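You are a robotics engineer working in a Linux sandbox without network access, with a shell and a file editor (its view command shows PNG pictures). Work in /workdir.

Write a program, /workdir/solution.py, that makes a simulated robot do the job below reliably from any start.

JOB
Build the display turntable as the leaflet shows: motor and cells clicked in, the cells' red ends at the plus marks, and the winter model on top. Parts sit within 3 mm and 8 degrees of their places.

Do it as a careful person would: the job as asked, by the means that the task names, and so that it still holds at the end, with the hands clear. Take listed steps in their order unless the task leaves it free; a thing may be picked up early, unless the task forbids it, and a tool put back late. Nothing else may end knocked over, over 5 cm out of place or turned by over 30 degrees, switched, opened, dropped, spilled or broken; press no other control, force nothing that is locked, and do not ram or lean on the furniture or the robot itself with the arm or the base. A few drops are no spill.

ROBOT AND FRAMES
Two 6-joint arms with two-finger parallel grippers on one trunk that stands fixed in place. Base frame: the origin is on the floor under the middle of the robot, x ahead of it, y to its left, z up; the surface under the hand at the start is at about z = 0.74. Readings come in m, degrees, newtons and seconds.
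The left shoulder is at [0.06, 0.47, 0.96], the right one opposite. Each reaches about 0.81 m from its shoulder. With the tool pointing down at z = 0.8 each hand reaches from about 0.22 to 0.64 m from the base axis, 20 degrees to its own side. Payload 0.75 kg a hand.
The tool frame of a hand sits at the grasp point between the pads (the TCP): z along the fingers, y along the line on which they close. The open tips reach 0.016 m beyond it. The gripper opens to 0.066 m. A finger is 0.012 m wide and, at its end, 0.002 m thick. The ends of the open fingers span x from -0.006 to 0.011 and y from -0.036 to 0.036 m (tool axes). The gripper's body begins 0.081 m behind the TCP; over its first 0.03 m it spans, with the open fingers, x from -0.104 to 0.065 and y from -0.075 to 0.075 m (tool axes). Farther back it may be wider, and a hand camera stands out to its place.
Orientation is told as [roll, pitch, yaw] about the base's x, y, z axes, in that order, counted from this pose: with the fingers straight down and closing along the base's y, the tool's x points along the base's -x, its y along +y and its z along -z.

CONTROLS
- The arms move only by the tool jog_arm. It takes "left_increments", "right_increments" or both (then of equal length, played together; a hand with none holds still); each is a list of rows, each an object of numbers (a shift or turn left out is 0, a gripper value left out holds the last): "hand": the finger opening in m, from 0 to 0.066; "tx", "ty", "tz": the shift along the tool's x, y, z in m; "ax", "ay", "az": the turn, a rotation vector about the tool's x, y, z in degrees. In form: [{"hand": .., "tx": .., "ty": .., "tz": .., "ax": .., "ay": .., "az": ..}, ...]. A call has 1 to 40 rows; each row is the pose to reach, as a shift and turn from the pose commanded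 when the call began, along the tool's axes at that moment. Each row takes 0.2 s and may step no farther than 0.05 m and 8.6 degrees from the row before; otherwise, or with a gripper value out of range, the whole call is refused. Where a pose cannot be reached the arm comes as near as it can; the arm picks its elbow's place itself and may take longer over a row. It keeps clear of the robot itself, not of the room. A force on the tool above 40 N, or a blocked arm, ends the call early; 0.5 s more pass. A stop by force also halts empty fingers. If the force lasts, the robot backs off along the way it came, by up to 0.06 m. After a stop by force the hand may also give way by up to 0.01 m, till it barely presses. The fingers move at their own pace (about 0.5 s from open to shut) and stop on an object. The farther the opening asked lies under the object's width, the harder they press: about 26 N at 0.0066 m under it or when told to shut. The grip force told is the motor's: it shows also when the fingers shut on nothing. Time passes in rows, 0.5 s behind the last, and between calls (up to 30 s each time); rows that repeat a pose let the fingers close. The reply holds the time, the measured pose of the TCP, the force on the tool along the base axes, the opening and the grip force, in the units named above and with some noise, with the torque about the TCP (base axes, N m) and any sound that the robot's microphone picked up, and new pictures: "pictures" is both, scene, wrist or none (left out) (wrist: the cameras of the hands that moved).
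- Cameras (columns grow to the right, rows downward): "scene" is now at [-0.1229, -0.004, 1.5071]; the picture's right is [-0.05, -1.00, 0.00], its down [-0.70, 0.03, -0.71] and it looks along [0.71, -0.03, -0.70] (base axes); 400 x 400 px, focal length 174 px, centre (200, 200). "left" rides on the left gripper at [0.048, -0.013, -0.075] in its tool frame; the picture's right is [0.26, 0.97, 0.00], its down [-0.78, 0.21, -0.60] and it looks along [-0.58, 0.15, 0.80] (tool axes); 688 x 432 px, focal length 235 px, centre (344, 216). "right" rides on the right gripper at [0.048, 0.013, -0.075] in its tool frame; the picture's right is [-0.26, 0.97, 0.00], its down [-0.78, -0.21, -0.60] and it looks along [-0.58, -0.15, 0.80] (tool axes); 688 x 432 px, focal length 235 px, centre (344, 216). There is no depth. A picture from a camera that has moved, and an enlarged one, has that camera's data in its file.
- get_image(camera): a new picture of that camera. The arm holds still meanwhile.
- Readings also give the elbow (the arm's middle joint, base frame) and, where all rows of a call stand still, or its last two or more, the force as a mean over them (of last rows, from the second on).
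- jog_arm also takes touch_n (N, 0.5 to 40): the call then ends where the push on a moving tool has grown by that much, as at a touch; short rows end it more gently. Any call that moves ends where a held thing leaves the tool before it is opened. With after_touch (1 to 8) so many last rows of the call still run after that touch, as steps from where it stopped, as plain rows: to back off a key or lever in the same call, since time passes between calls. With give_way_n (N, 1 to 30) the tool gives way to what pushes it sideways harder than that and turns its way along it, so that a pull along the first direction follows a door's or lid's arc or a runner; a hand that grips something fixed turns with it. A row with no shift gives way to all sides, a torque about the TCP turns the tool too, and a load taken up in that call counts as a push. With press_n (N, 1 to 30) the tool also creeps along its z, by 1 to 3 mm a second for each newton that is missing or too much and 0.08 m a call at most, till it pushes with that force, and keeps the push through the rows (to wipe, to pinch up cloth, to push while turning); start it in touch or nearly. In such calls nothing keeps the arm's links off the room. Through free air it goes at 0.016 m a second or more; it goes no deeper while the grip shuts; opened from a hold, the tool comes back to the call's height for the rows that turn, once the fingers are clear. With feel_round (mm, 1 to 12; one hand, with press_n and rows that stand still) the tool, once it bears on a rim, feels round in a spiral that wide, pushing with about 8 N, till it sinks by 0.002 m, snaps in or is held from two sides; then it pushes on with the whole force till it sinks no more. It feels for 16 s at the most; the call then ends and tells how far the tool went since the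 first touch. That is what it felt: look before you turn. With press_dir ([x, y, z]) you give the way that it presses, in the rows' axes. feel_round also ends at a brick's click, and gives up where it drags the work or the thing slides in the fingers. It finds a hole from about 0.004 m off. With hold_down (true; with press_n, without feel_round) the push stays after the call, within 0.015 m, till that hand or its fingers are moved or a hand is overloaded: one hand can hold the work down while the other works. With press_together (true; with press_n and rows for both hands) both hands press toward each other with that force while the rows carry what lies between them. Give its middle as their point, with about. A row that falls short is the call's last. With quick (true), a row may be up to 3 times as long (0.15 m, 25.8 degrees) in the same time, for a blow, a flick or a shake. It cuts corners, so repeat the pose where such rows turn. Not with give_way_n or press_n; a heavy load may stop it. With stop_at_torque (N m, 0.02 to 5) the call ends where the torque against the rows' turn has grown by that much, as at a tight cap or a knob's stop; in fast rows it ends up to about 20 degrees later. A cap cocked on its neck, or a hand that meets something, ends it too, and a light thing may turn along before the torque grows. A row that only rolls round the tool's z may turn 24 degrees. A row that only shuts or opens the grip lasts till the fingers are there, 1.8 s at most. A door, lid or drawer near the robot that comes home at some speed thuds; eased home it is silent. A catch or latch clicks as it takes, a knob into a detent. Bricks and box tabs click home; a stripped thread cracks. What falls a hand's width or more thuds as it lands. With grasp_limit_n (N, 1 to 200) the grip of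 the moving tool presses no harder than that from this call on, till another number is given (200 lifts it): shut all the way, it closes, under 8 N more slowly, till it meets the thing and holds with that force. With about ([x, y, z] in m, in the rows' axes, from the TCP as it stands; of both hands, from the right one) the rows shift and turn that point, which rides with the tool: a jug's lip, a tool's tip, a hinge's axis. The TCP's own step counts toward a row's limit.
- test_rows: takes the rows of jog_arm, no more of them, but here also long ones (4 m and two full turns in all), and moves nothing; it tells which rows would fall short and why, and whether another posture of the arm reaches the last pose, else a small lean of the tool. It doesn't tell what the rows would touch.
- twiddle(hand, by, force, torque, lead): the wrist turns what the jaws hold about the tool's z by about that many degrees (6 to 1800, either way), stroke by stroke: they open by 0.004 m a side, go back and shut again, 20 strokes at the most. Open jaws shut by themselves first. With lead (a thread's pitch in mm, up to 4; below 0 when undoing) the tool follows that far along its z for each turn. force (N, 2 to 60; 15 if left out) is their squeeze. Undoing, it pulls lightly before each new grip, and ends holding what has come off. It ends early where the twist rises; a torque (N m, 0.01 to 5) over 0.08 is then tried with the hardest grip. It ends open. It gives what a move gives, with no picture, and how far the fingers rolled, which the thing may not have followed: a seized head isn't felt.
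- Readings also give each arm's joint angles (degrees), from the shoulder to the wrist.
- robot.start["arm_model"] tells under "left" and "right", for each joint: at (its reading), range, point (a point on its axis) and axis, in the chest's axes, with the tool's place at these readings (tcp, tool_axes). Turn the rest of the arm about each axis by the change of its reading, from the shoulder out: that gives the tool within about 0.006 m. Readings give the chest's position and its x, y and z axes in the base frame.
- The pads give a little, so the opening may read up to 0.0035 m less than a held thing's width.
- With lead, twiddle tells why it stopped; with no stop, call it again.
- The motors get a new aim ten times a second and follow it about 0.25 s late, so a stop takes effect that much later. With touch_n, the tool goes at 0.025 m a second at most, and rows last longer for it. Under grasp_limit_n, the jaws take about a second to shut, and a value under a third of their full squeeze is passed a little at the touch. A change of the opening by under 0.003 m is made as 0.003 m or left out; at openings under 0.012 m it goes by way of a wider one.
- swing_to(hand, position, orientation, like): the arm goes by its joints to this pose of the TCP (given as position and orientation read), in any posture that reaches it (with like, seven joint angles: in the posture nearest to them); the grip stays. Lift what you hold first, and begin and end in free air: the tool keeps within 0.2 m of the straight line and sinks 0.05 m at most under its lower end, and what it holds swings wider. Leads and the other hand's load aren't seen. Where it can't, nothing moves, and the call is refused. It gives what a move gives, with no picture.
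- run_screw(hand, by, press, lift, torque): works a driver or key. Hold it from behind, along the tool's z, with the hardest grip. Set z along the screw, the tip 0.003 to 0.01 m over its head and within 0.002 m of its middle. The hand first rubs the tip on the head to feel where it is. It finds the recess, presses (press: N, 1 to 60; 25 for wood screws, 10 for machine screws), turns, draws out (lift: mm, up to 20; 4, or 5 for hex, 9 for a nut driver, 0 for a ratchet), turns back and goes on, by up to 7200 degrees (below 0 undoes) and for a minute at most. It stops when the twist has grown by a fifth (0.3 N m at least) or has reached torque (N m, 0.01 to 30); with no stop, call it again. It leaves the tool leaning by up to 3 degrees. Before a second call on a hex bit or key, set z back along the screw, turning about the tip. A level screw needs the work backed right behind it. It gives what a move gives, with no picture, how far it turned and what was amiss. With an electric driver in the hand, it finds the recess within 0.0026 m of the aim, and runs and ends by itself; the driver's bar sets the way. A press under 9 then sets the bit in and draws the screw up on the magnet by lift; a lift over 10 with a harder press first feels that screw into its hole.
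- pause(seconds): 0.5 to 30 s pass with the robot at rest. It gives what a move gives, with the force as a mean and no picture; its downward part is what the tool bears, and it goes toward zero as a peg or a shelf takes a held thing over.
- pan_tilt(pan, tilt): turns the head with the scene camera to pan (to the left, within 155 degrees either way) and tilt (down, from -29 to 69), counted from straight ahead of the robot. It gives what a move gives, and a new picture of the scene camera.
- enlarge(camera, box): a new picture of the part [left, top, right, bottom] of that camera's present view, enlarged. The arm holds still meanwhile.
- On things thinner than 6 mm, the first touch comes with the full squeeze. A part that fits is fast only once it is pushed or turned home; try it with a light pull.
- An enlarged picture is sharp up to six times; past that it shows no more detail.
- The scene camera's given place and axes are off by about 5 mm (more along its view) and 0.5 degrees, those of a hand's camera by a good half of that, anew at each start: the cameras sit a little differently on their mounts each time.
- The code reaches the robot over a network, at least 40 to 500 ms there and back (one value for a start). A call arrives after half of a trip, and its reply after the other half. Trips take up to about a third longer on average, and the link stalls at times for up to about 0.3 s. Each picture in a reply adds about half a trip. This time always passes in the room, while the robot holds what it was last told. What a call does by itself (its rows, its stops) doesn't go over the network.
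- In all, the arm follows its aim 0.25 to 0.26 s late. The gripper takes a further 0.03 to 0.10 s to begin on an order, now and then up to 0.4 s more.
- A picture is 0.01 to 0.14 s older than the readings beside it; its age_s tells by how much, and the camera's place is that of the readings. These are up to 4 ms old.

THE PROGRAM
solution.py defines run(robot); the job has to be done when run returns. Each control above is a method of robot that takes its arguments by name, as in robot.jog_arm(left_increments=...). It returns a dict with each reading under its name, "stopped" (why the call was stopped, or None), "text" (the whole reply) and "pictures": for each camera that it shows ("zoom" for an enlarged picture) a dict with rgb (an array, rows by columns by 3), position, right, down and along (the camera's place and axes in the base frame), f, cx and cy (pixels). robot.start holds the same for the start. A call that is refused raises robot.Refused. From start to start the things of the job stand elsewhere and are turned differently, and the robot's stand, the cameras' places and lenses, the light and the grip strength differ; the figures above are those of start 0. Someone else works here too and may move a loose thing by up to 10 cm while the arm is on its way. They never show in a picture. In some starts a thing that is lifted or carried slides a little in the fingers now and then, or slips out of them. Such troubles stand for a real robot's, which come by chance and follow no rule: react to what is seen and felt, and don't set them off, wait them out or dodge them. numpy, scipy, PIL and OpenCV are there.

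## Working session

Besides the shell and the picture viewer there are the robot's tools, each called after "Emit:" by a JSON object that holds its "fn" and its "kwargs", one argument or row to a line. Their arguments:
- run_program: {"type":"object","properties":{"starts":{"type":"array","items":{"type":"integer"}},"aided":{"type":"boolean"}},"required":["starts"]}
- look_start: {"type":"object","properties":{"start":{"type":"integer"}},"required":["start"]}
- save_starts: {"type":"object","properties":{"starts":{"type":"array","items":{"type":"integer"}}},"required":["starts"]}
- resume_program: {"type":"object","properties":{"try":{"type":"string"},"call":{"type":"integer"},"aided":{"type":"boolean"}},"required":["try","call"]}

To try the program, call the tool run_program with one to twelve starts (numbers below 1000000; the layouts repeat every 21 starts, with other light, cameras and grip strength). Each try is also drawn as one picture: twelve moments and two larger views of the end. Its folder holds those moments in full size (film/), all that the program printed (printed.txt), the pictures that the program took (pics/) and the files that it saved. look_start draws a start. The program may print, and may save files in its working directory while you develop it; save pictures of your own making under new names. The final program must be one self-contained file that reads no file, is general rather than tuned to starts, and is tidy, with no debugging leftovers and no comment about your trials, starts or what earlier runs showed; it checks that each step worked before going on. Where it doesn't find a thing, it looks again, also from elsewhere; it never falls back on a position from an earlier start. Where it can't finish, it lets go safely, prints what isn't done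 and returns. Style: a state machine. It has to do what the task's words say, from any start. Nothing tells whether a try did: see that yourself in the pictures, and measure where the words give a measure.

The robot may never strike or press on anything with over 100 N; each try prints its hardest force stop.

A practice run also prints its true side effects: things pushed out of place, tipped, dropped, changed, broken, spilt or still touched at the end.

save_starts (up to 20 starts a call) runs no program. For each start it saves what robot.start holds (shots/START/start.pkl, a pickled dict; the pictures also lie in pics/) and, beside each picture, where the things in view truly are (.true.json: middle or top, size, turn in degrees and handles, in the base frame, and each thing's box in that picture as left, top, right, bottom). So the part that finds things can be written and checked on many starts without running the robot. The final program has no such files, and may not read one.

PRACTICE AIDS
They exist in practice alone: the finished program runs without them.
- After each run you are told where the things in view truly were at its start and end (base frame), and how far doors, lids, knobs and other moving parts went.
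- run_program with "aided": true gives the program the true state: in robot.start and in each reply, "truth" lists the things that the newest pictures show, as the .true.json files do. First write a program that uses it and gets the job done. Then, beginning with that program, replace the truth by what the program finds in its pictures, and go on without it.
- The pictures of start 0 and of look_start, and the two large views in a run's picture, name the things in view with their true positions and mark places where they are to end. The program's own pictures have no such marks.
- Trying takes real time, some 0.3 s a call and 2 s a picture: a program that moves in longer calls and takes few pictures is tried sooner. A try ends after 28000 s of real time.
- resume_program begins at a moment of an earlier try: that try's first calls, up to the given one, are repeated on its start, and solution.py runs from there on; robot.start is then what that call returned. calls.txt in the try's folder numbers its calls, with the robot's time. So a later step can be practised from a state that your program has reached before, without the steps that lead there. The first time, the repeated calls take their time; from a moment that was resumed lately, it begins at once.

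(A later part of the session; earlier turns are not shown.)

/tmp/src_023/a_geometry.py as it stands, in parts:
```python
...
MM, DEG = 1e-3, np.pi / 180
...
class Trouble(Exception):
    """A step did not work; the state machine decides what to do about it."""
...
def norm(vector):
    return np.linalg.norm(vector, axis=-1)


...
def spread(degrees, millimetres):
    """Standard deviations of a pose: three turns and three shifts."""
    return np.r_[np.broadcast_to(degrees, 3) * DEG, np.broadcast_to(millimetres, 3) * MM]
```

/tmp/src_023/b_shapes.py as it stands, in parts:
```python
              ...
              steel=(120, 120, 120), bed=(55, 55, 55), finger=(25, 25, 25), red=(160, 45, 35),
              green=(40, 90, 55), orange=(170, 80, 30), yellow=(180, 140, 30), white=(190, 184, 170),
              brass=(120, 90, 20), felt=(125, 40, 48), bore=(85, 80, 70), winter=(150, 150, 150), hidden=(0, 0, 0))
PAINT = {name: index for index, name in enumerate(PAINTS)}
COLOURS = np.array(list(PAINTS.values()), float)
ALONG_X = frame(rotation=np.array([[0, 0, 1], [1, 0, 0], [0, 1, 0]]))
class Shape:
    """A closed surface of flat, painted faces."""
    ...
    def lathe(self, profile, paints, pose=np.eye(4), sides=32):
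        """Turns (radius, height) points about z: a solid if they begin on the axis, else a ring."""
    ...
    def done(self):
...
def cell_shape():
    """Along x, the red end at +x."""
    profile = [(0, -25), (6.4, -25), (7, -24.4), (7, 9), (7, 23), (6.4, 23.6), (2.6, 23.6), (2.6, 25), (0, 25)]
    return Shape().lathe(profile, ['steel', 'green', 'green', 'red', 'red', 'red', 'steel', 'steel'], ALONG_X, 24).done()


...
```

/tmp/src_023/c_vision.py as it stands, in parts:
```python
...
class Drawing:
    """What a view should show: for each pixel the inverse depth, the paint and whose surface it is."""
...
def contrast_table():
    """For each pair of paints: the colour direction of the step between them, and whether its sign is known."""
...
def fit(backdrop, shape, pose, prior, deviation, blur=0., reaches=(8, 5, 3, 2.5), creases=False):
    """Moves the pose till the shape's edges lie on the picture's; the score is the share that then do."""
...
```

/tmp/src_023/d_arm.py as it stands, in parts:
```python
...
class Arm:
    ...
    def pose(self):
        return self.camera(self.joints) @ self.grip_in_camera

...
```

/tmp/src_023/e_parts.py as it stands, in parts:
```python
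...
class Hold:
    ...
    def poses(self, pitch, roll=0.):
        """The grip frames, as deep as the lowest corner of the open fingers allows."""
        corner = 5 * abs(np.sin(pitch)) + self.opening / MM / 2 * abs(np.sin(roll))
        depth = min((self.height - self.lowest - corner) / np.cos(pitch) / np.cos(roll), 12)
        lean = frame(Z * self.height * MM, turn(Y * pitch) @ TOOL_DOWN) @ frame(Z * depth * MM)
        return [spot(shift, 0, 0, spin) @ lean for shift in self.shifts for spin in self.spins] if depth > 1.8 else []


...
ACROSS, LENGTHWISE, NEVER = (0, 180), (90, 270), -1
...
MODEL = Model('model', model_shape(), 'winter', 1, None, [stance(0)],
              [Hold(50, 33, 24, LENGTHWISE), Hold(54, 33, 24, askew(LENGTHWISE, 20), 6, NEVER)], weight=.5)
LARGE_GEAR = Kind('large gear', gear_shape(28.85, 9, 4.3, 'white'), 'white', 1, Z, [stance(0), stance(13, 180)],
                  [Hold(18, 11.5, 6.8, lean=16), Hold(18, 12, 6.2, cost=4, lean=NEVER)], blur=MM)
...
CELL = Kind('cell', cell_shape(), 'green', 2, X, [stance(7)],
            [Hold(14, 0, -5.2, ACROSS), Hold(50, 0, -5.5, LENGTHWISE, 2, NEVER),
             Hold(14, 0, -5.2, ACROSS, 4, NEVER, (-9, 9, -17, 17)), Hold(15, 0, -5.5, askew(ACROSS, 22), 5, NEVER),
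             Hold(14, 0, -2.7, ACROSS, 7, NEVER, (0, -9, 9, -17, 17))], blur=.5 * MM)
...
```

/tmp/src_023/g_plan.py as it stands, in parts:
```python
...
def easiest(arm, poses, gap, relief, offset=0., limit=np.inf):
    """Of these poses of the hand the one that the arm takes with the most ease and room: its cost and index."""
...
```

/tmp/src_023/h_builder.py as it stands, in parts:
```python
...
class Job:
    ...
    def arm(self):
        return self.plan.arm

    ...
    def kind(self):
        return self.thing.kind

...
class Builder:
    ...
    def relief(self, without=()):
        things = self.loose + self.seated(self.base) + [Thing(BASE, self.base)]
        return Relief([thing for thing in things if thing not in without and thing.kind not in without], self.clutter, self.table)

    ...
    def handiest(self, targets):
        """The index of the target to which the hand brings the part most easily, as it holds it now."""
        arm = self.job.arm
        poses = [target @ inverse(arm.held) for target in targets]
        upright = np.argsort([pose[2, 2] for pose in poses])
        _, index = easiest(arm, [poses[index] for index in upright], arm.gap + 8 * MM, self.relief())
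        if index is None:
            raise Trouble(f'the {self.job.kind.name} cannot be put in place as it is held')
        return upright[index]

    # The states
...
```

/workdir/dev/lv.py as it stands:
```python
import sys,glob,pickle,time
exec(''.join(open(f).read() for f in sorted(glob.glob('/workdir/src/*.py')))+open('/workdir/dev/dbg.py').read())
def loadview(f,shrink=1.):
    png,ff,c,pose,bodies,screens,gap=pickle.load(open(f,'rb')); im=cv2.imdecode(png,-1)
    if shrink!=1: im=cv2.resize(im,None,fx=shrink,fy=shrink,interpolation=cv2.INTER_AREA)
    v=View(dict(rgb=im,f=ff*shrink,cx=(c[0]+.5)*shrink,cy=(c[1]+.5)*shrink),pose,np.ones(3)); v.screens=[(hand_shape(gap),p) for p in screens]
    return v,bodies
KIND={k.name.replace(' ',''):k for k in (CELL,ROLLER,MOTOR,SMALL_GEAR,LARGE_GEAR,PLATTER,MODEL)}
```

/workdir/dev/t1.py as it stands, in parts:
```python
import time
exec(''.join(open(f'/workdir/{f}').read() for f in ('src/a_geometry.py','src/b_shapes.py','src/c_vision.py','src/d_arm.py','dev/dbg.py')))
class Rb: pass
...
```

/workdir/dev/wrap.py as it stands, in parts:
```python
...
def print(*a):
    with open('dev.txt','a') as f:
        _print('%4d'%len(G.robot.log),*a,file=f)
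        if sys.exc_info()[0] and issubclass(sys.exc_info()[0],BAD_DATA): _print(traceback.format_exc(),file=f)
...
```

```bash
cd /workdir; cat dev/t9.py; cat dev/s.sh; cat dev/mk.sh; cat dev/wrap.py; cat dev/dbg.py; ls runs | tail -5
```

```text
exec(open('/workdir/dev/lv.py').read())
def mk(p0,r=6.4,L=25):
    profile = [(0, -L), (r, -L), (7, -L+7-r), (7, 9), (7, 23), (6.4, 23.6), (2.6, 23.6), (2.6, 25), (0, 25)]
    return Shape().lathe(profile, [p0, 'green', 'green', 'red', 'red', 'red', 'steel', 'steel'], ALONG_X, 24).done()
S=[mk('steel'),mk('green')]
for tag in ('loosecell','heldcell'):
    R=[]
    for f in sorted(glob.glob(f'/workdir/runs/023*/v*{tag}.pkl')):
        v,b=loadview(f); p=b[0]; bd=Drawing(v,[]); row=[]
        dev=spread([.1,.1,10],[10,10,.05]) if tag[0]=='l' else spread([.3,.5,.3],[3,.1,2])
        for s in S: sg=fit(bd,s,p,p,dev,CELL.blur); row+=[sg.score,norm(sg.pose[:3,3]-p[:3,3])*1e3]
        R.append(row+[(v.pose[:3,3]-p[:3,3])@p[:3,0]*1e3])
    R=np.array(R); m=R[:,4]<-15; print(tag,m.sum(),R[m].mean(0),R[m].min(0),'|',R[~m].mean(0),R[~m].min(0))
python3 dev/sum.py "$@" | cut -c1-200 | awk '{k=$0; sub(/^ *\[[0-9]+ /,"",k); if(k==p){n++}else{if(n)print "      x" n; n=0; print}; p=k}'
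cd /workdir; cat src/*.py dev/dbg.py dev/wrap.py "$@" > solution.py; python3 -c "exec(open('/workdir/solution.py').read())"
import time,os,sys,traceback
NAMES={'green cell':CELL,'orange roller':ROLLER,'small motor':MOTOR,'small gear':SMALL_GEAR,'large gear':LARGE_GEAR,'turntable platter':PLATTER,'turntable base':BASE,'mounted winter model':MODEL}
class G: n=0; robot=None; b=None; verbose=False; last=None; state=None
_print=print
def print(*a):
    with open('dev.txt','a') as f:
        _print('%4d'%len(G.robot.log),*a,file=f)
        if sys.exc_info()[0] and issubclass(sys.exc_info()[0],BAD_DATA): _print(traceback.format_exc(),file=f)
def saveview(view,bodies,tag):
    G.n+=1; n='%03d_%d_%s'%(G.n,len(G.robot.log),tag.replace(' ',''))
    cv2.imwrite('o%s.jpg'%n,overlay(view,bodies)[...,::-1],[cv2.IMWRITE_JPEG_QUALITY,85])
    pickle.dump((cv2.imencode('.png',view.image.clip(0,255).astype(np.uint8))[1],view.f,view.centre,view.pose,[p for _,p in bodies],[p for _,p in view.screens],G.gap),open('v%s.pkl'%n,'wb'))
def wrap(cls,name):
    def deco(f):
        orig=getattr(cls,name); setattr(cls,name,lambda *a,**k:f(orig,*a,**k))
    return deco
@wrap(Arm,'look')
def _(o,s,*a,**k):
    G.last=o(s,*a,**k); G.gap=s.gap; return G.last
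@wrap(Arm,'listen')
def _(o,s,r):
    o(s,r)
    if r.get('heard') and G.robot: print('      HEARD',r['heard'],'F',s.force)
@wrap(Kind,'fit')
def _(o,s,*a,**k):
    r=o(s,*a,**k); G.fits.append(r); return r
@wrap(Model,'fit')
def _(o,s,*a,**k):
    r=o(s,*a,**k); G.fits.append(r); return r
G.fits=[]
def scores(): return ' '.join('%.2f'%f.score for f in G.fits[:12])
@wrap(Calibration,'update')
def _(o,s,arm,view,sg):
    d=difference(sg.pose,s.base); r=o(s,arm,view,sg); print('    base',arm.side,'%.2f'%sg.score,sg.count,d6(d),'' if r else 'SURPRISE')
    if sg.score<.8 or not r: saveview(view,[(PLATTER.shape,sg.pose@COVER.seat) if COVER in G.b.done else (BASE.shape,sg.pose)],'base')
    return r
@wrap(Builder,'sight_base')
def _(o,s,arm,*a):
    try: return o(s,arm,*a)
    except Trouble: saveview(G.last,[(BASE.shape,s.calibration.base)],'nobase'); raise
@wrap(Builder,'sight_loose')
def _(o,s,arm,thing,radius):
    G.fits=[]; p=thing.pose
    try: p=o(s,arm,thing,radius); return p
    finally:
        if thing.kind is not BASE: print('    loose',thing.kind.name,scores(),d6(difference(p,thing.pose)),'z %.1f tilt %.0f'%((p[2,3]-s.table)*1e3,np.degrees(np.arccos(min(1,p[2,2]))))); saveview(G.last,[(thing.kind.shape,p)],'loose'+thing.kind.name)
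@wrap(Builder,'sight_held')
def _(o,s,arm):
    G.fits=[]; h=arm.held; k=s.job.thing.kind
    try: o(s,arm)
    finally: print('    held',k.name,scores(),d6(difference(arm.held,h)),'gap %.1f'%(arm.gap*1e3)); saveview(G.last,[(k.shape,arm.held)],'held'+k.name)
@wrap(Builder,'sits')
def _(o,s,arm,step,base):
    G.fits=[]; r=o(s,arm,step,base); f=max(G.fits,key=lambda f:f.score); print('    sits',step.kind.name,r,scores(),d6(difference(inverse(base)@f.pose,step.seat))); saveview(G.last,[(step.kind.shape,f.pose)],'sits'+step.kind.name); return r
@wrap(Arm,'sink')
def _(o,s,goal,*a,**k):
    tr=[]; nd=s.nudge
    def nudge(*x,**y): nd(*x,**y); tr.append('%.1f,%.1f,%.1f/%d'%(*s.miss(goal)[3:]*1e3,s.force[2]))
    s.nudge=nudge
    try: return o(s,goal,*a,**k)
    finally: del s.nudge; print('    sink',d6(s.miss(goal)),'F',s.force,'|',' '.join(tr) if G.state in('seat','press') else len(tr))
@wrap(Arm,'press')
def _(o,s,f):
    z=s.pose[2,3]; n=len(G.robot.log)
    try: o(s,f)
    finally: print('    press',f,'dz %.1f'%((s.pose[2,3]-z)*1e3),'F',s.force,[int(r[s.side+'_contact_force'][2]) for _,_,r in G.robot.log[n:]],s.reply['stopped'] or '')
def state(name):
    @wrap(Builder,name)
    def _(o,s):
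        G.b=s; j=s.job; G.state=name
        if name=='choose': dump(s)
        if name not in ('choose','grasp','line_up') and not (name=='press' and (j.arm.clicked or not j.step.clicks)):
            print(name.upper(),'t=%d/%d'%(max(a.reply['time_s'] for a in s.arms),time.time()-G.t0),*((j.kind.name,j.arm.side,'seat' if j.step else 'spot %s'%j.spot,'cost %.1f pitch %d'%(j.plan.cost,j.plan.grip.pitch),show(j.thing.pose)) if name=='fetch' else (j.kind.name,len(j.misses),j.aside*1e3,np.degrees(j.arm.joints).round()) if name=='seat' else ()))
        r=o(s)
        if name=='survey': print('   ',' '.join('%s %.2f'%(t.kind.name,t.score) for t in s.loose))
        if name=='calibrate': print('   ',s.calibration.state[[0,1,2,3,4,5,12,13,14,15,16,17]]/DEG,'table %.1f'%(s.table*1e3),s.correction*1e3)
        return r
for _n in State:
    if _n is not State.DONE: state(_n.name.lower())
@wrap(Survey,'clutter')
def _(o,s):
    c=o(s); G.n+=1; im=overlay(s.view,s.known,g=1)
    for lo,col in ((.005,(0,0,255)),(.02,(255,0,255))):
        m=(c>lo).astype(np.uint8); im[(cv2.dilate(m,np.ones((2,2)))-m)>0]=col
    n='%03d_%d_survey'%(G.n,len(G.robot.log)); cv2.imwrite('o%s.jpg'%n,np.rot90(im)[...,::-1]); v=s.view
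    pickle.dump((cv2.imencode('.png',v.image.clip(0,255).astype(np.uint8))[1],v.f,v.centre,v.pose,[],[],0),open('v%s.pkl'%n,'wb')); return c
KINDS=list(NAMES.values())
def dump(s):
    arm=lambda a:{k:getattr(a,k) for k in ('mount','nominal_mount','offsets','grip_in_camera','gains','slack','aim','adrift','zero','points','axes','tool','limits','shoulder','joints','gap','force')}
    c=s.calibration
    pickle.dump(dict(arms=[arm(a) for a in s.arms],cal=(c.state,c.covariance,c.mounts),correction=s.correction,loose=[(KINDS.index(t.kind),t.pose) for t in s.loose],clutter=cv2.imencode('.png',(s.clutter*1e4).astype(np.uint16))[1],done=[STEPS.index(x) for x in s.done],clicked=[STEPS.index(x) for x in s.clicked],inspected=s.inspected),open('state%d.pkl'%len(G.robot.log),'wb'))
def restore(s,d):
    for a,x in zip(s.arms,d['arms']): a.__dict__.update(x)
    c=s.calibration; c.state,c.covariance,c.mounts=d['cal']; s.correction=d['correction']; s.calibrated=True
    s.loose=[Thing(KINDS[k],p) for k,p in d['loose']]; s.clutter=cv2.imdecode(d['clutter'],-1).astype(np.float32)/1e4; s.done=[STEPS[i] for i in d['done']]; s.clicked=[STEPS[i] for i in d['clicked']]; s.inspected=d['inspected']
_run=run
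def run(robot):
    G.robot=robot=Logged(robot); G.t0=time.time()
    try: _run(robot)
    except Exception: _print(traceback.format_exc())
    finally: robot.save(); print('END troubles',G.b.troubles,'done',len(G.b.done),'real %d'%(time.time()-G.t0))

# ---- development only
import pickle
np.set_printoptions(suppress=True, linewidth=200, precision=2)
def show(p): return '[%s | %s]' % (' '.join('%.1f' % v for v in p[:3,3]*1e3), ' '.join('%.1f' % v for v in np.degrees(turn_vector(p[:3,:3]))))
def d6(d): return 'mm[%s] deg[%s]' % (' '.join('%.2f' % v for v in d[3:]*1e3), ' '.join('%.1f' % v for v in np.degrees(d[:3])))
def overlay(view, bodies, sc=1., g=.7, screens=False):
    im = np.clip(255*(np.clip(view.image,0,255)/255.)**g,0,255).astype(np.uint8); im = cv2.resize(im, None, fx=sc, fy=sc, interpolation=cv2.INTER_CUBIC)
    for b,(shape,pose) in enumerate(bodies):
        o = Outline(Drawing(view, [x for i,x in enumerate(bodies) if i!=b]), shape, pose, True, 4.)
        for u,s in zip(o.pixels,o.signed): cv2.circle(im, tuple(np.round(((u+.5)*sc-.5)*8).astype(int)), 6, ((0,255,0) if b%2==0 else (255,255,0)) if s else (0,200,255), -1, cv2.LINE_AA, 3)
    if screens:
        m = cv2.resize((Drawing(view, []).paint==PAINT['hidden']).astype(np.uint8), im.shape[1::-1], interpolation=cv2.INTER_NEAREST)
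        im[(cv2.dilate(m,np.ones((2,2)))-m)>0]=(255,0,255)
    return im
def tile(name, ims, cols=3):
    h=max(i.shape[0] for i in ims); w=max(i.shape[1] for i in ims); rows=-(-len(ims)//cols)
    A=np.zeros((h*rows,w*cols,3),np.uint8)
    for k,i in enumerate(ims): A[k//cols*h:k//cols*h+i.shape[0],k%cols*w:k%cols*w+i.shape[1]]=i
    cv2.imwrite(name,A[...,::-1])
class Logged:
    def __init__(s,robot): s.robot=robot; s.start=robot.start; s.Refused=robot.Refused; s.log=[]
    def __getattr__(s,name):
        def call(**k):
            r=getattr(s.robot,name)(**k); s.log.append((name,k,{a:b for a,b in r.items() if a!='pictures'})); return r
        return call
    def save(s): pickle.dump(s.log,open('log.pkl','wb'))
STD=None
def news(a):
    return [l for l in a.reply['text'].split('\n') if l.strip() and not l.startswith(('left','right','chest','head','time_s')) or 'sound' in l or 'click' in l]
023_start19
023_start2
023_start3
023_start5
023_start6
```

```bash
cd /workdir; cat dev/lv.py; cat > dev/t10.py <<'E'
exec(open('/workdir/dev/lv.py').read())
def mk(p0,r=6.4,L=25):
    profile = [(0, -L), (r, -L), (7, -L+7-r), (7, 9), (7, 23), (6.4, 23.6), (2.6, 23.6), (2.6, 25), (0, 25)]
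    return Shape().lathe(profile, [p0, 'green', 'green', 'red', 'red', 'red', 'steel', 'steel'], ALONG_X, 24).done()
import copy
S=mk('steel'); S2=mk('winter'); S3=mk('green')
base=(STEP_COLOUR.copy(),STEP_SIGNED.copy())
def setp(col,unsigned):
    global STEP_COLOUR,STEP_SIGNED
    COLOURS[PAINT['winter']]=col
    STEP_COLOUR,STEP_SIGNED=contrast_table()
    if unsigned:
        STEP_SIGNED[PAINT['winter'],PAINT['green']]=STEP_SIGNED[PAINT['green'],PAINT['winter']]=False
for tag in ('loosecell','heldcell'):
    V=[loadview(f) for f in sorted(glob.glob(f'/workdir/runs/023*/v*{tag}.pkl'))]
    for name,s,col,un in (('steel',S,(0,0,0),0),('green',S3,(0,0,0),0),('pale',S2,(85,110,95),0),('pale un',S2,(85,110,95),1),('dim',S2,(60,100,72),0),('greyun',S2,(120,120,120),1),('darkgreyun',S2,(80,80,80),1)):
        setp(col,un); R=[]
        for v,b in V:
            p=b[0]; bd=Drawing(v,[])
            dev=spread([.1,.1,10],[10,10,.05]) if tag[0]=='l' else spread([.3,.5,.3],[3,.1,2])
            sg=fit(bd,s,p,p,dev,CELL.blur); R.append([sg.score,norm(sg.pose[:3,3]-p[:3,3])*1e3,(v.pose[:3,3]-p[:3,3])@p[:3,0]*1e3])
        R=np.array(R); m=R[:,2]<-15; print(tag,name,m.sum(),R[m].mean(0)[:2],np.sort(R[m,0])[:4],R[m,1].max().round(2),'|',R[~m].mean(0)[:2],R[~m,0].min().round(2))
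E
python3 dev/t10.py
```

```text
import sys,glob,pickle,time
exec(''.join(open(f).read() for f in sorted(glob.glob('/workdir/src/*.py')))+open('/workdir/dev/dbg.py').read())
def loadview(f,shrink=1.):
    png,ff,c,pose,bodies,screens,gap=pickle.load(open(f,'rb')); im=cv2.imdecode(png,-1)
    if shrink!=1: im=cv2.resize(im,None,fx=shrink,fy=shrink,interpolation=cv2.INTER_AREA)
    v=View(dict(rgb=im,f=ff*shrink,cx=(c[0]+.5)*shrink,cy=(c[1]+.5)*shrink),pose,np.ones(3)); v.screens=[(hand_shape(gap),p) for p in screens]
    return v,bodies
KIND={k.name.replace(' ',''):k for k in (CELL,ROLLER,MOTOR,SMALL_GEAR,LARGE_GEAR,PLATTER,MODEL)}
loosecell steel 32 [0.89 0.01] [0.62 0.71 0.71 0.73] 0.05 | [0.87 0.02] 0.69
loosecell green 32 [0.82 0.04] [0.55 0.63 0.63 0.65] 0.09 | [0.87 0.02] 0.69
loosecell pale 32 [0.89 0.16] [0.73 0.74 0.76 0.76] 1.02 | [0.87 0.02] 0.69
loosecell pale un 32 [0.89 0.04] [0.65 0.7  0.74 0.75] 0.21 | [0.87 0.02] 0.69
loosecell dim 32 [0.82 0.04] [0.57 0.62 0.63 0.65] 0.1 | [0.87 0.02] 0.69
loosecell greyun 32 [0.91 0.04] [0.66 0.7  0.71 0.72] 0.08 | [0.87 0.02] 0.69
loosecell darkgreyun 32 [0.89 0.15] [0.65 0.73 0.74 0.75] 1.31 | [0.87 0.02] 0.69
heldcell steel 14 [0.8 0.3] [0.39 0.55 0.62 0.64] 3.69 | [0.86 0.07] 0.83
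heldcell green 14 [0.77 0.38] [0.52 0.56 0.56 0.58] 4.08 | [0.86 0.07] 0.83
heldcell pale 14 [0.88 0.43] [0.5  0.7  0.79 0.81] 4.15 | [0.86 0.07] 0.83
heldcell pale un 14 [0.88 0.43] [0.64 0.73 0.77 0.77] 4.12 | [0.86 0.07] 0.83
heldcell dim 14 [0.77 0.39] [0.54 0.56 0.57 0.6 ] 4.12 | [0.86 0.07] 0.83
heldcell greyun 14 [0.85 0.39] [0.53 0.68 0.71 0.72] 3.69 | [0.86 0.07] 0.83
heldcell darkgreyun 14 [0.74 0.74] [0.5  0.58 0.6  0.6 ] 3.94 | [0.86 0.07] 0.83
```

```bash
cd /workdir; python3 - <<'E'
import re
def sub(f,a,b):
    s=open(f).read(); assert s.count(a)==1,(f,a); open(f,'w').write(s.replace(a,b))
sub('src/b_shapes.py',"""              green=(40, 90, 55), orange=(170, 80, 30), yellow=(180, 140, 30), white=(190, 184, 170),
              brass=(120, 90, 20), felt=(125, 40, 48), bore=(85, 80, 70), winter=(150, 150, 150), hidden=(0, 0, 0))""",
"""              green=(40, 90, 55), pale=(85, 110, 95), orange=(170, 80, 30), yellow=(180, 140, 30),
              white=(190, 184, 170), brass=(120, 90, 20), felt=(125, 40, 48), bore=(85, 80, 70),
              winter=(150, 150, 150), hidden=(0, 0, 0))""")
sub('src/b_shapes.py',"['steel', 'green', 'green', 'red'","['pale', 'green', 'green', 'red'")
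sub('src/e_parts.py',"6, NEVER)], weight=.5)","6, NEVER)],\n              weight=.5, plain=.62)")
sub('src/h_builder.py',"""        _, index = easiest(arm, [poses[index] for index in upright], arm.gap + 8 * MM, self.relief())
        if index is None:
            raise Trouble(f'the {self.job.kind.name} cannot be put in place as it is held')
        return upright[index]
""","""        relief = self.relief()
        for lift in (0, 3 * MM, 10 * MM):
            _, index = easiest(arm, [poses[index] for index in upright], arm.gap + 8 * MM, relief, Z * lift)
            if index is not None:
                return upright[index]
        raise Trouble(f'the {self.job.kind.name} cannot be put in place as it is held')
""")
E
sh dev/mk.sh
```

```text
(no output)
```

Emit:
{"fn": "run_program", "kwargs": {
  "starts": [105,106,109,112,113,114,116,117,213,216,229,223],
  "aided": true
}}

```text
start 105: the program ran to its end; ended at 2218 s after 1072 calls; force stops 6, the hardest at 46 N; side effects: none; picture: runs/024_start105/film.png
truly, at the start (base frame, m): turntable base middle [0.557, 0.032, 0.768], turned -91.0 degrees; small gear middle [0.569, 0.177, 0.746], turned 102.0 degrees; large gear middle [0.676, 0.297, 0.746], turned -86.0 degrees; orange roller middle [0.42, 0.108, 0.749], turned 151.0 degrees; turntable platter middle [0.447, -0.248, 0.758], turned 16.0 degrees; mounted winter model middle [0.46, -0.432, 0.766], turned -118.0 degrees; small motor middle [0.377, 0.027, 0.752], turned -135.0 degrees; green cell middle [0.459, 0.186, 0.747], turned -166.0 degrees; green cell middle [0.36, 0.119, 0.747], turned 4.0 degrees; cell rest middle [0.496, 0.285, 0.745], turned -90.0 degrees; roller rest middle [0.606, 0.285, 0.744],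 turned -90.0 degrees
truly, at the end (base frame, m): turntable base middle [0.339, 0.049, 0.768], turned -64.0 degrees; large gear middle [0.341, 0.049, 0.772], turned -167.0 degrees; orange roller middle [0.335, -0.023, 0.775], turned 86.0 degrees; turntable platter middle [0.341, 0.049, 0.784], turned -34.0 degrees; mounted winter model middle [0.79, -0.45, 0.766], turned -146.0 degrees; green cell middle [0.286, 0.023, 0.757], turned -64.0 degrees; green cell middle [0.313, 0.036, 0.757], turned -65.0 degrees; model tool chest middle [0.221, 0.69, 0.748], turned -80.0 degrees; turret shell middle [0.306, 0.708, 0.752], turned -84.0 degrees; cell rest middle [0.496, 0.285, 0.745], turned -90.0 degrees

start 106: the program ran to its end; ended at 832 s after 533 calls; force stops 0; side effects: none; picture: runs/024_start106/film.png
truly, at the start (base frame, m): turntable base middle [0.551, -0.082, 0.768], turned -16.0 degrees; small gear middle [0.374, 0.084, 0.746], turned 125.0 degrees; large gear middle [0.64, 0.153, 0.746], turned -20.0 degrees; orange roller middle [0.345, 0.253, 0.749], turned 35.0 degrees; orange roller middle [0.699, 0.432, 0.749], turned 78.0 degrees; orange roller middle [0.489, 0.16, 0.749], turned 101.0 degrees; turntable platter middle [0.581, -0.308, 0.758], turned 179.0 degrees; mounted winter model middle [0.582, -0.489, 0.766], turned 11.0 degrees; green cell middle [0.463, 0.222, 0.751], turned 18.0 degrees; green cell middle [0.354, 0.159, 0.747], turned -46.0 degrees; cell rest middle [0.507, 0.255, 0.745], turned -81.0 degrees; roller rest middle [0.606, 0.285, 0.744], turned -90.0 degrees
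truly, at the end (base frame, m): turntable base middle [0.326, 0.027, 0.768], turned -49.0 degrees; large gear middle [0.327, 0.028, 0.772], turned 113.0 degrees; orange roller middle [0.341, -0.043, 0.775], turned -79.0 degrees; turntable platter middle [0.328, 0.028, 0.784], turned -139.0 degrees; mounted winter model middle [0.316, 0.018, 0.813], turned -50.0 degrees; green cell middle [0.282, -0.012, 0.757], turned -49.0 degrees; green cell middle [0.305, 0.008, 0.757], turned -49.0 degrees; model tool chest middle [0.221, 0.69, 0.748], turned -80.0 degrees; turret shell middle [0.306, 0.708, 0.752], turned -84.0 degrees; model gun middle [0.388, 0.787, 0.746], turned -87.0 degrees; cell rest middle [0.507, 0.255, 0.745], turned -81.0 degrees

start 109: the program ran to its end; ended at 806 s after 499 calls; force stops 0; side effects: none; picture: runs/024_start109/film.png
truly, at the start (base frame, m): turntable base middle [0.468, -0.015, 0.768], turned -93.0 degrees; small gear middle [0.308, 0.149, 0.746], turned 175.0 degrees; large gear middle [0.569, 0.156, 0.746], turned -113.0 degrees; orange roller middle [0.527, 0.37, 0.749], turned -109.0 degrees; orange roller middle [0.554, 0.302, 0.749], turned -84.0 degrees; orange roller middle [0.681, 0.179, 0.749], turned -161.0 degrees; turntable platter middle [0.577, -0.265, 0.758], turned 166.0 degrees; mounted winter model middle [0.371, -0.353, 0.766], turned 89.0 degrees; small motor middle [0.433, 0.154, 0.752], turned -20.0 degrees; green cell middle [0.442, 0.292, 0.75], turned -4.0 degrees; green cell middle [0.475, 0.207, 0.747], turned -146.0 degrees; cell rest middle [0.496, 0.285, 0.745], turned -90.0 degrees; roller rest middle [0.606, 0.285, 0.744], turned -90.0 degrees; model fuel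 can middle [0.291, 0.62, 0.751], turned -75.0 degrees; model aerial middle [0.466, 0.63, 0.776], turned -90.0 degrees; model fuel can middle [0.221, 0.62, 0.751], turned -105.0 degrees
truly, at the end (base frame, m): turntable base middle [0.33, 0.038, 0.768], turned -94.0 degrees; large gear middle [0.331, 0.037, 0.772], turned -127.0 degrees; orange roller middle [0.292, -0.022, 0.775], turned -124.0 degrees; turntable platter middle [0.332, 0.038, 0.784], turned -154.0 degrees; mounted winter model middle [0.317, 0.039, 0.813], turned -94.0 degrees; green cell middle [0.301, 0.039, 0.757], turned -94.0 degrees; green cell middle [0.271, 0.041, 0.757], turned -94.0 degrees; model tool chest middle [0.221, 0.69, 0.748], turned -80.0 degrees; turret shell middle [0.306, 0.708, 0.752], turned -84.0 degrees; cell rest middle [0.496, 0.285, 0.745], turned -90.0 degrees; model gun middle [0.388, 0.787, 0.746], turned -87.0 degrees

start 112: the program ran to its end; ended at 1817 s after 904 calls; force stops 6, the hardest at 43 N; side effects: none; picture: runs/024_start112/film.png
truly, at the start (base frame, m): turntable base middle [0.375, -0.073, 0.768], turned 97.0 degrees; small gear middle [0.512, -0.104, 0.746], turned -170.0 degrees; large gear middle [0.659, 0.18, 0.746], turned 0.0 degrees; orange roller middle [0.544, -0.047, 0.749], turned 174.0 degrees; orange roller middle [0.285, 0.147, 0.749], turned 62.0 degrees; orange roller middle [0.433, 0.162, 0.749], turned -68.0 degrees; turntable platter middle [0.59, -0.264, 0.758], turned -178.0 degrees; mounted winter model middle [0.567, -0.472, 0.766], turned 3.0 degrees; small motor middle [0.58, 0.157, 0.752], turned -82.0 degrees; green cell middle [0.398, 0.402, 0.747], turned -147.0 degrees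; green cell middle [0.442, 0.277, 0.747], turned -105.0 degrees; cell rest middle [0.511, 0.291, 0.745], turned -76.0 degrees; roller rest middle [0.606, 0.285, 0.744], turned -90.0 degrees
truly, at the end (base frame, m): turntable base middle [0.376, 0.041, 0.768], turned 118.0 degrees; small gear middle [0.361, -0.005, 0.772], turned -99.0 degrees; large gear middle [0.375, 0.04, 0.772], turned 57.0 degrees; orange roller middle [0.378, 0.113, 0.775], turned -92.0 degrees; orange roller middle [0.436, 0.001, 0.775], turned -32.0 degrees; turntable platter middle [0.375, 0.04, 0.784], turned -149.0 degrees; mounted winter model middle [0.389, 0.048, 0.813], turned 117.0 degrees; small motor middle [0.372, -0.026, 0.76], turned -114.0 degrees; green cell middle [0.402, 0.054, 0.757], turned 118.0 degrees; green cell middle [0.428, 0.068, 0.757], turned 117.0 degrees; model fuel can middle [0.291, 0.62, 0.751], turned -75.0 degrees; model tool chest middle [0.221, 0.69, 0.748], turned -80.0 degrees; turret shell middle [0.306, 0.708, 0.752], turned -84.0 degrees; cell rest middle [0.511, 0.291, 0.745], turned -76.0 degrees

start 113: the program ran to its end; ended at 810 s after 491 calls; force stops 0; side effects: none; picture: runs/024_start113/film.png
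truly, at the start (base frame, m): turntable base middle [0.545, -0.035, 0.768], turned -174.0 degrees; small gear middle [0.463, 0.206, 0.746], turned -141.0 degrees; large gear middle [0.63, 0.136, 0.746], turned 149.0 degrees; orange roller middle [0.733, 0.31, 0.749], turned -149.0 degrees; orange roller middle [0.657, 0.412, 0.749], turned 57.0 degrees; turntable platter middle [0.528, -0.269, 0.758], turned -16.0 degrees; mounted winter model middle [0.593, -0.45, 0.766], turned 76.0 degrees; small motor middle [0.472, 0.109, 0.752], turned 1.0 degrees; green cell middle [0.599, 0.431, 0.747], turned -131.0 degrees; green cell middle [0.396, 0.232, 0.747], turned -31.0 degrees; cell rest middle [0.546, 0.285, 0.745], turned -90.0 degrees; roller rest middle [0.656, 0.285, 0.744], turned -90.0 degrees
truly, at the end (base frame, m): turntable base middle [0.328, 0.023, 0.768], turned 171.0 degrees; small gear middle [0.355, -0.016, 0.772], turned 72.0 degrees; large gear middle [0.327, 0.022, 0.772], turned -129.0 degrees; orange roller middle [0.271, 0.067, 0.775], turned 140.0 degrees; orange roller middle [0.316, -0.049, 0.775], turned 81.0 degrees; orange roller middle [0.395, 0.048, 0.775], turned 23.0 degrees; turntable platter middle [0.328, 0.022, 0.784], turned 20.0 degrees; mounted winter model middle [0.331, 0.038, 0.813], turned 170.0 degrees; small motor middle [0.379, -0.02, 0.76], turned -10.0 degrees; green cell middle [0.332, 0.052, 0.757], turned 171.0 degrees; green cell middle [0.337, 0.081, 0.757], turned 171.0 degrees; model tool chest middle [0.271, 0.69, 0.748], turned -80.0 degrees; turret shell middle [0.356, 0.708, 0.752], turned -84.0 degrees

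start 114: the program ran to its end; ended at 1148 s after 735 calls; force stops 0; side effects: none; picture: runs/024_start114/film.png
truly, at the start (base frame, m): turntable base middle [0.574, -0.04, 0.768], turned -91.0 degrees; small gear middle [0.411, -0.062, 0.746], turned -25.0 degrees; large gear middle [0.658, 0.12, 0.746], turned -146.0 degrees; orange roller middle [0.544, 0.127, 0.749], turned 27.0 degrees; orange roller middle [0.478, 0.165, 0.749], turned -165.0 degrees; orange roller middle [0.443, 0.051, 0.749], turned 84.0 degrees; turntable platter middle [0.566, -0.266, 0.758], turned -168.0 degrees; mounted winter model middle [0.422, -0.463, 0.766], turned -26.0 degrees; small motor middle [0.332, 0.001, 0.752], turned 61.0 degrees; green cell middle [0.456, 0.211, 0.747], turned 5.0 degrees; green cell middle [0.336, 0.064, 0.747], turned -30.0 degrees; cell rest middle [0.496, 0.285, 0.745], turned -90.0 degrees; roller rest middle [0.606, 0.285, 0.744], turned -90.0 degrees
truly, at the end (base frame, m): turntable base middle [0.34, 0.036, 0.768], turned -148.0 degrees; small gear middle [0.387, 0.025, 0.772], turned 91.0 degrees; large gear middle [0.341, 0.035, 0.772], turned -101.0 degrees; orange roller middle [0.269, 0.032, 0.775], turned -178.0 degrees; orange roller middle [0.38, -0.026, 0.775], turned 122.0 degrees; orange roller middle [0.374, 0.099, 0.775], turned -118.0 degrees; turntable platter middle [0.341, 0.036, 0.784], turned -136.0 degrees; mounted winter model middle [0.334, 0.049, 0.813], turned -148.0 degrees; small motor middle [0.407, 0.038, 0.76], turned -28.0 degrees; green cell middle [0.325, 0.061, 0.757], turned -148.0 degrees; green cell middle [0.309, 0.086, 0.758], turned -148.0 degrees; model tool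 chest middle [0.221, 0.69, 0.748], turned -80.0 degrees; turret shell middle [0.306, 0.708, 0.752], turned -84.0 degrees; cell rest middle [0.496, 0.285, 0.745], turned -90.0 degrees; model gun middle [0.388, 0.787, 0.746], turned -87.0 degrees

start 116: the program ran to its end; ended at 779 s after 525 calls; force stops 0; side effects: none; picture: runs/024_start116/film.png
truly, at the start (base frame, m): turntable base middle [0.388, -0.035, 0.768], turned -178.0 degrees; small gear middle [0.565, 0.391, 0.746], turned -43.0 degrees; large gear middle [0.603, 0.113, 0.746], turned -93.0 degrees; orange roller middle [0.723, 0.268, 0.749], turned -85.0 degrees; orange roller middle [0.629, 0.036, 0.749], turned 85.0 degrees; turntable platter middle [0.481, -0.272, 0.758], turned 8.0 degrees; mounted winter model middle [0.532, -0.466, 0.766], turned 38.0 degrees; small motor middle [0.493, 0.179, 0.752], turned -148.0 degrees; green cell middle [0.412, 0.345, 0.747], turned -144.0 degrees; green cell middle [0.347, 0.184, 0.747], turned -21.0 degrees; cell rest middle [0.496, 0.285, 0.745], turned -90.0 degrees; roller rest middle [0.606, 0.285, 0.744], turned -90.0 degrees
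truly, at the end (base frame, m): turntable base middle [0.333, 0.035, 0.768], turned -177.0 degrees; small gear middle [0.369, 0.002, 0.772], turned -85.0 degrees; large gear middle [0.333, 0.034, 0.772], turned -76.0 degrees; orange roller middle [0.394, 0.073, 0.775], turned 33.0 degrees; orange roller middle [0.337, -0.039, 0.775], turned 93.0 degrees; orange roller middle [0.27, 0.066, 0.775], turned 153.0 degrees; turntable platter middle [0.334, 0.034, 0.784], turned 40.0 degrees; mounted winter model middle [0.334, 0.049, 0.813], turned -178.0 degrees; small motor middle [0.392, 0.003, 0.76], turned -145.0 degrees; green cell middle [0.33, 0.093, 0.757], turned -177.0 degrees; green cell middle [0.332, 0.063, 0.757], turned -177.0 degrees; model fuel can middle [0.291, 0.62, 0.751], turned -75.0 degrees; model tool chest middle [0.221, 0.69, 0.748], turned -80.0 degrees; turret shell middle [0.306, 0.708, 0.752], turned -84.0 degrees; cell rest middle [0.496, 0.285, 0.745], turned -90.0 degrees; model gun middle [0.388, 0.787, 0.746], turned -87.0 degrees

start 117: the program ran to its end; ended at 836 s after 554 calls; force stops 0; side effects: none; picture: runs/024_start117/film.png
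truly, at the start (base frame, m): turntable base middle [0.384, -0.024, 0.768], turned -129.0 degrees; small gear middle [0.56, -0.015, 0.746], turned 26.0 degrees; large gear middle [0.749, 0.395, 0.746], turned -27.0 degrees; orange roller middle [0.565, 0.037, 0.749], turned -135.0 degrees; orange roller middle [0.629, 0.45, 0.749], turned 99.0 degrees; orange roller middle [0.679, 0.239, 0.749], turned -29.0 degrees; turntable platter middle [0.518, -0.267, 0.758], turned -88.0 degrees; mounted winter model middle [0.532, -0.442, 0.766], turned -60.0 degrees; small motor middle [0.409, 0.145, 0.752], turned 22.0 degrees; green cell middle [0.583, 0.175, 0.747], turned 57.0 degrees; green cell middle [0.53, 0.159, 0.747], turned 120.0 degrees; cell rest middle [0.496, 0.285, 0.745], turned -90.0 degrees; roller rest middle [0.606, 0.285, 0.744], turned -90.0 degrees
truly, at the end (base frame, m): turntable base middle [0.331, 0.038, 0.768], turned -129.0 degrees; small gear middle [0.379, 0.043, 0.772], turned 96.0 degrees; large gear middle [0.333, 0.037, 0.772], turned 22.0 degrees; orange roller middle [0.266, 0.011, 0.775], turned 21.0 degrees; orange roller middle [0.389, -0.008, 0.775], turned 141.0 degrees; orange roller middle [0.343, 0.108, 0.775], turned 82.0 degrees; turntable platter middle [0.332, 0.038, 0.784], turned -53.0 degrees; mounted winter model middle [0.321, 0.048, 0.813], turned -129.0 degrees; small motor middle [0.394, 0.061, 0.76], turned 86.0 degrees; green cell middle [0.285, 0.075, 0.757], turned -129.0 degrees; green cell middle [0.309, 0.056, 0.757], turned -129.0 degrees; model tool chest middle [0.221, 0.69, 0.748], turned -80.0 degrees; turret shell middle [0.306, 0.708, 0.752], turned -84.0 degrees; model aerial middle [0.466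, 0.63, 0.776], turned -90.0 degrees; cell rest middle [0.496, 0.285, 0.745], turned -90.0 degrees; model gun middle [0.388, 0.787, 0.746], turned -87.0 degrees

start 213: the program ran to its end; ended at 960 s after 555 calls; force stops 0; side effects: none; picture: runs/024_start213/film.png
truly, at the start (base frame, m): turntable base middle [0.591, -0.004, 0.768], turned -4.0 degrees; small gear middle [0.467, -0.144, 0.746], turned -119.0 degrees; large gear middle [0.42, 0.001, 0.746], turned -15.0 degrees; orange roller middle [0.736, 0.324, 0.749], turned 124.0 degrees; turntable platter middle [0.418, -0.292, 0.758], turned 174.0 degrees; mounted winter model middle [0.605, -0.353, 0.766], turned 9.0 degrees; small motor middle [0.379, 0.131, 0.752], turned 122.0 degrees; green cell middle [0.387, 0.384, 0.747], turned 8.0 degrees; green cell middle [0.334, 0.261, 0.747], turned -84.0 degrees; turret shell middle [0.306, 0.708, 0.752], turned -84.0 degrees; model tool chest middle [0.221, 0.69, 0.748], turned -80.0 degrees; model gun middle [0.388, 0.787, 0.746], turned -87.0 degrees; model fuel can middle [0.291, 0.62, 0.751], turned -75.0 degrees; armoured car chassis middle [0.351, 1.03, 0.772], turned -90.0 degrees
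truly, at the end (base frame, m): turntable base middle [0.331, 0.042, 0.768], turned -12.0 degrees; large gear middle [0.332, 0.043, 0.772], turned -70.0 degrees; orange roller middle [0.386, -0.005, 0.775], turned -42.0 degrees; turntable platter middle [0.332, 0.044, 0.784], turned -78.0 degrees; mounted winter model middle [0.329, 0.029, 0.813], turned -12.0 degrees; green cell middle [0.326, 0.014, 0.757], turned -12.0 degrees; green cell middle [0.319, -0.016, 0.757], turned -12.0 degrees; model fuel can middle [0.291, 0.62, 0.751], turned -75.0 degrees; model tool chest middle [0.221, 0.69, 0.748], turned -80.0 degrees; turret shell middle [0.306, 0.708, 0.752], turned -84.0 degrees; model aerial middle [0.466, 0.63, 0.776], turned -90.0 degrees; cell rest middle [0.496, 0.285, 0.745], turned -90.0 degrees

start 216: the program ran to its end; ended at 940 s after 592 calls; force stops 0; side effects: none; picture: runs/024_start216/film.png
truly, at the start (base frame, m): turntable base middle [0.495, -0.035, 0.768], turned -88.0 degrees; small gear middle [0.711, 0.28, 0.746], turned -90.0 degrees; large gear middle [0.386, 0.277, 0.746], turned 85.0 degrees; orange roller middle [0.393, 0.173, 0.749], turned -127.0 degrees; turntable platter middle [0.392, -0.28, 0.758], turned -177.0 degrees; turret shell middle [0.306, 0.708, 0.752], turned -84.0 degrees; model tool chest middle [0.221, 0.69, 0.748], turned -80.0 degrees; model gun middle [0.388, 0.787, 0.746], turned -87.0 degrees; model fuel can middle [0.291, 0.62, 0.751], turned -75.0 degrees; model fuel can middle [0.221, 0.62, 0.751], turned -105.0 degrees; model aerial middle [0.466, 0.63, 0.776], turned -90.0 degrees; armoured car chassis middle [0.351, 1.03, 0.772], turned -90.0 degrees
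truly, at the end (base frame, m): turntable base middle [0.337, 0.029, 0.768], turned -98.0 degrees; large gear middle [0.339, 0.029, 0.772], turned 63.0 degrees; orange roller middle [0.295, -0.028, 0.775], turned -127.0 degrees; turntable platter middle [0.339, 0.029, 0.784], turned 147.0 degrees; mounted winter model middle [0.324, 0.032, 0.813], turned -99.0 degrees; green cell middle [0.279, 0.037, 0.758], turned -98.0 degrees; green cell middle [0.309, 0.033, 0.757], turned -98.0 degrees; model tool chest middle [0.221, 0.69, 0.748], turned -80.0 degrees; turret shell middle [0.306, 0.708, 0.752], turned -84.0 degrees; cell rest middle [0.501, 0.305, 0.745], turned -96.0 degrees; model gun middle [0.388, 0.787, 0.746], turned -87.0 degrees

start 229: the program ran to its end; ended at 704 s after 486 calls; force stops 0; side effects: none; picture: runs/024_start229/film.png
truly, at the start (base frame, m): turntable base middle [0.449, 0.013, 0.768], turned 156.0 degrees; small gear middle [0.699, 0.379, 0.746], turned 84.0 degrees; large gear middle [0.638, 0.149, 0.746], turned 126.0 degrees; orange roller middle [0.417, 0.343, 0.749], turned 25.0 degrees; orange roller middle [0.678, 0.279, 0.749], turned -95.0 degrees; orange roller middle [0.623, 0.437, 0.749], turned 13.0 degrees; turntable platter middle [0.442, -0.271, 0.758], turned -122.0 degrees; mounted winter model middle [0.532, -0.515, 0.766], turned -179.0 degrees; small motor middle [0.552, 0.186, 0.752], turned 43.0 degrees; green cell middle [0.38, 0.262, 0.747], turned -49.0 degrees; green cell middle [0.498, 0.184, 0.747], turned -56.0 degrees; cell rest middle [0.496, 0.285, 0.745], turned -90.0 degrees; roller rest middle [0.606, 0.285, 0.744], turned -90.0 degrees; model aerial middle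 [0.466, 0.63, 0.776], turned -90.0 degrees
truly, at the end (base frame, m): turntable base middle [0.334, 0.039, 0.768], turned 159.0 degrees; small gear middle [0.353, -0.005, 0.772], turned 38.0 degrees; large gear middle [0.334, 0.038, 0.772], turned 6.0 degrees; orange roller middle [0.405, 0.049, 0.775], turned 9.0 degrees; orange roller middle [0.289, 0.093, 0.775], turned 129.0 degrees; orange roller middle [0.309, -0.031, 0.775], turned -111.0 degrees; turntable platter middle [0.334, 0.038, 0.784], turned -157.0 degrees; mounted winter model middle [0.34, 0.052, 0.813], turned 159.0 degrees; small motor middle [0.376, -0.014, 0.76], turned 23.0 degrees; green cell middle [0.355, 0.094, 0.757], turned 159.0 degrees; green cell middle [0.344, 0.066, 0.757], turned 160.0 degrees; model tool chest middle [0.221, 0.69, 0.748], turned -80.0 degrees; turret shell middle [0.306, 0.708, 0.752], turned -84.0 degrees; model aerial middle [0.466, 0.63, 0.776], turned -90.0 degrees; cell rest middle [0.496, 0.285, 0.745], turned -90.0 degrees; model gun middle [0.388, 0.787, 0.746], turned -87.0 degrees

start 223: the program ran to its end; ended at 829 s after 596 calls; force stops 0; side effects: none; picture: runs/024_start223/film.png
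truly, at the start (base frame, m): turntable base middle [0.518, -0.046, 0.768], turned -174.0 degrees; small gear middle [0.706, 0.36, 0.746], turned -45.0 degrees; large gear middle [0.369, 0.223, 0.746], turned -136.0 degrees; orange roller middle [0.653, -0.055, 0.749], turned 29.0 degrees; orange roller middle [0.457, 0.177, 0.749], turned 144.0 degrees; orange roller middle [0.321, 0.006, 0.749], turned 12.0 degrees; turntable platter middle [0.585, -0.264, 0.758], turned -85.0 degrees; mounted winter model middle [0.56, -0.461, 0.766], turned 179.0 degrees; small motor middle [0.451, 0.111, 0.752], turned -3.0 degrees; green cell middle [0.557, 0.231, 0.747], turned -36.0 degrees; green cell middle [0.587, 0.14, 0.747], turned 124.0 degrees; cell rest middle [0.496, 0.285, 0.745], turned -90.0 degrees; roller rest middle [0.606, 0.285, 0.744], turned -90.0 degrees
truly, at the end (base frame, m): turntable base middle [0.34, 0.026, 0.768], turned 167.0 degrees; small gear middle [0.365, -0.015, 0.772], turned 180.0 degrees; large gear middle [0.339, 0.024, 0.772], turned -162.0 degrees; orange roller middle [0.408, 0.047, 0.775], turned -163.0 degrees; turntable platter middle [0.34, 0.025, 0.784], turned -69.0 degrees; mounted winter model middle [0.344, 0.04, 0.813], turned 167.0 degrees; small motor middle [0.388, -0.02, 0.76], turned 15.0 degrees; green cell middle [0.346, 0.054, 0.757], turned 168.0 degrees; green cell middle [0.352, 0.083, 0.758], turned 167.0 degrees; model tool chest middle [0.221, 0.69, 0.748], turned -80.0 degrees; turret shell middle [0.306, 0.708, 0.752], turned -84.0 degrees; cell rest middle [0.496, 0.285, 0.745], turned -90.0 degrees; model gun middle [0.388, 0.787, 0.746], turned -87.0 degrees
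```

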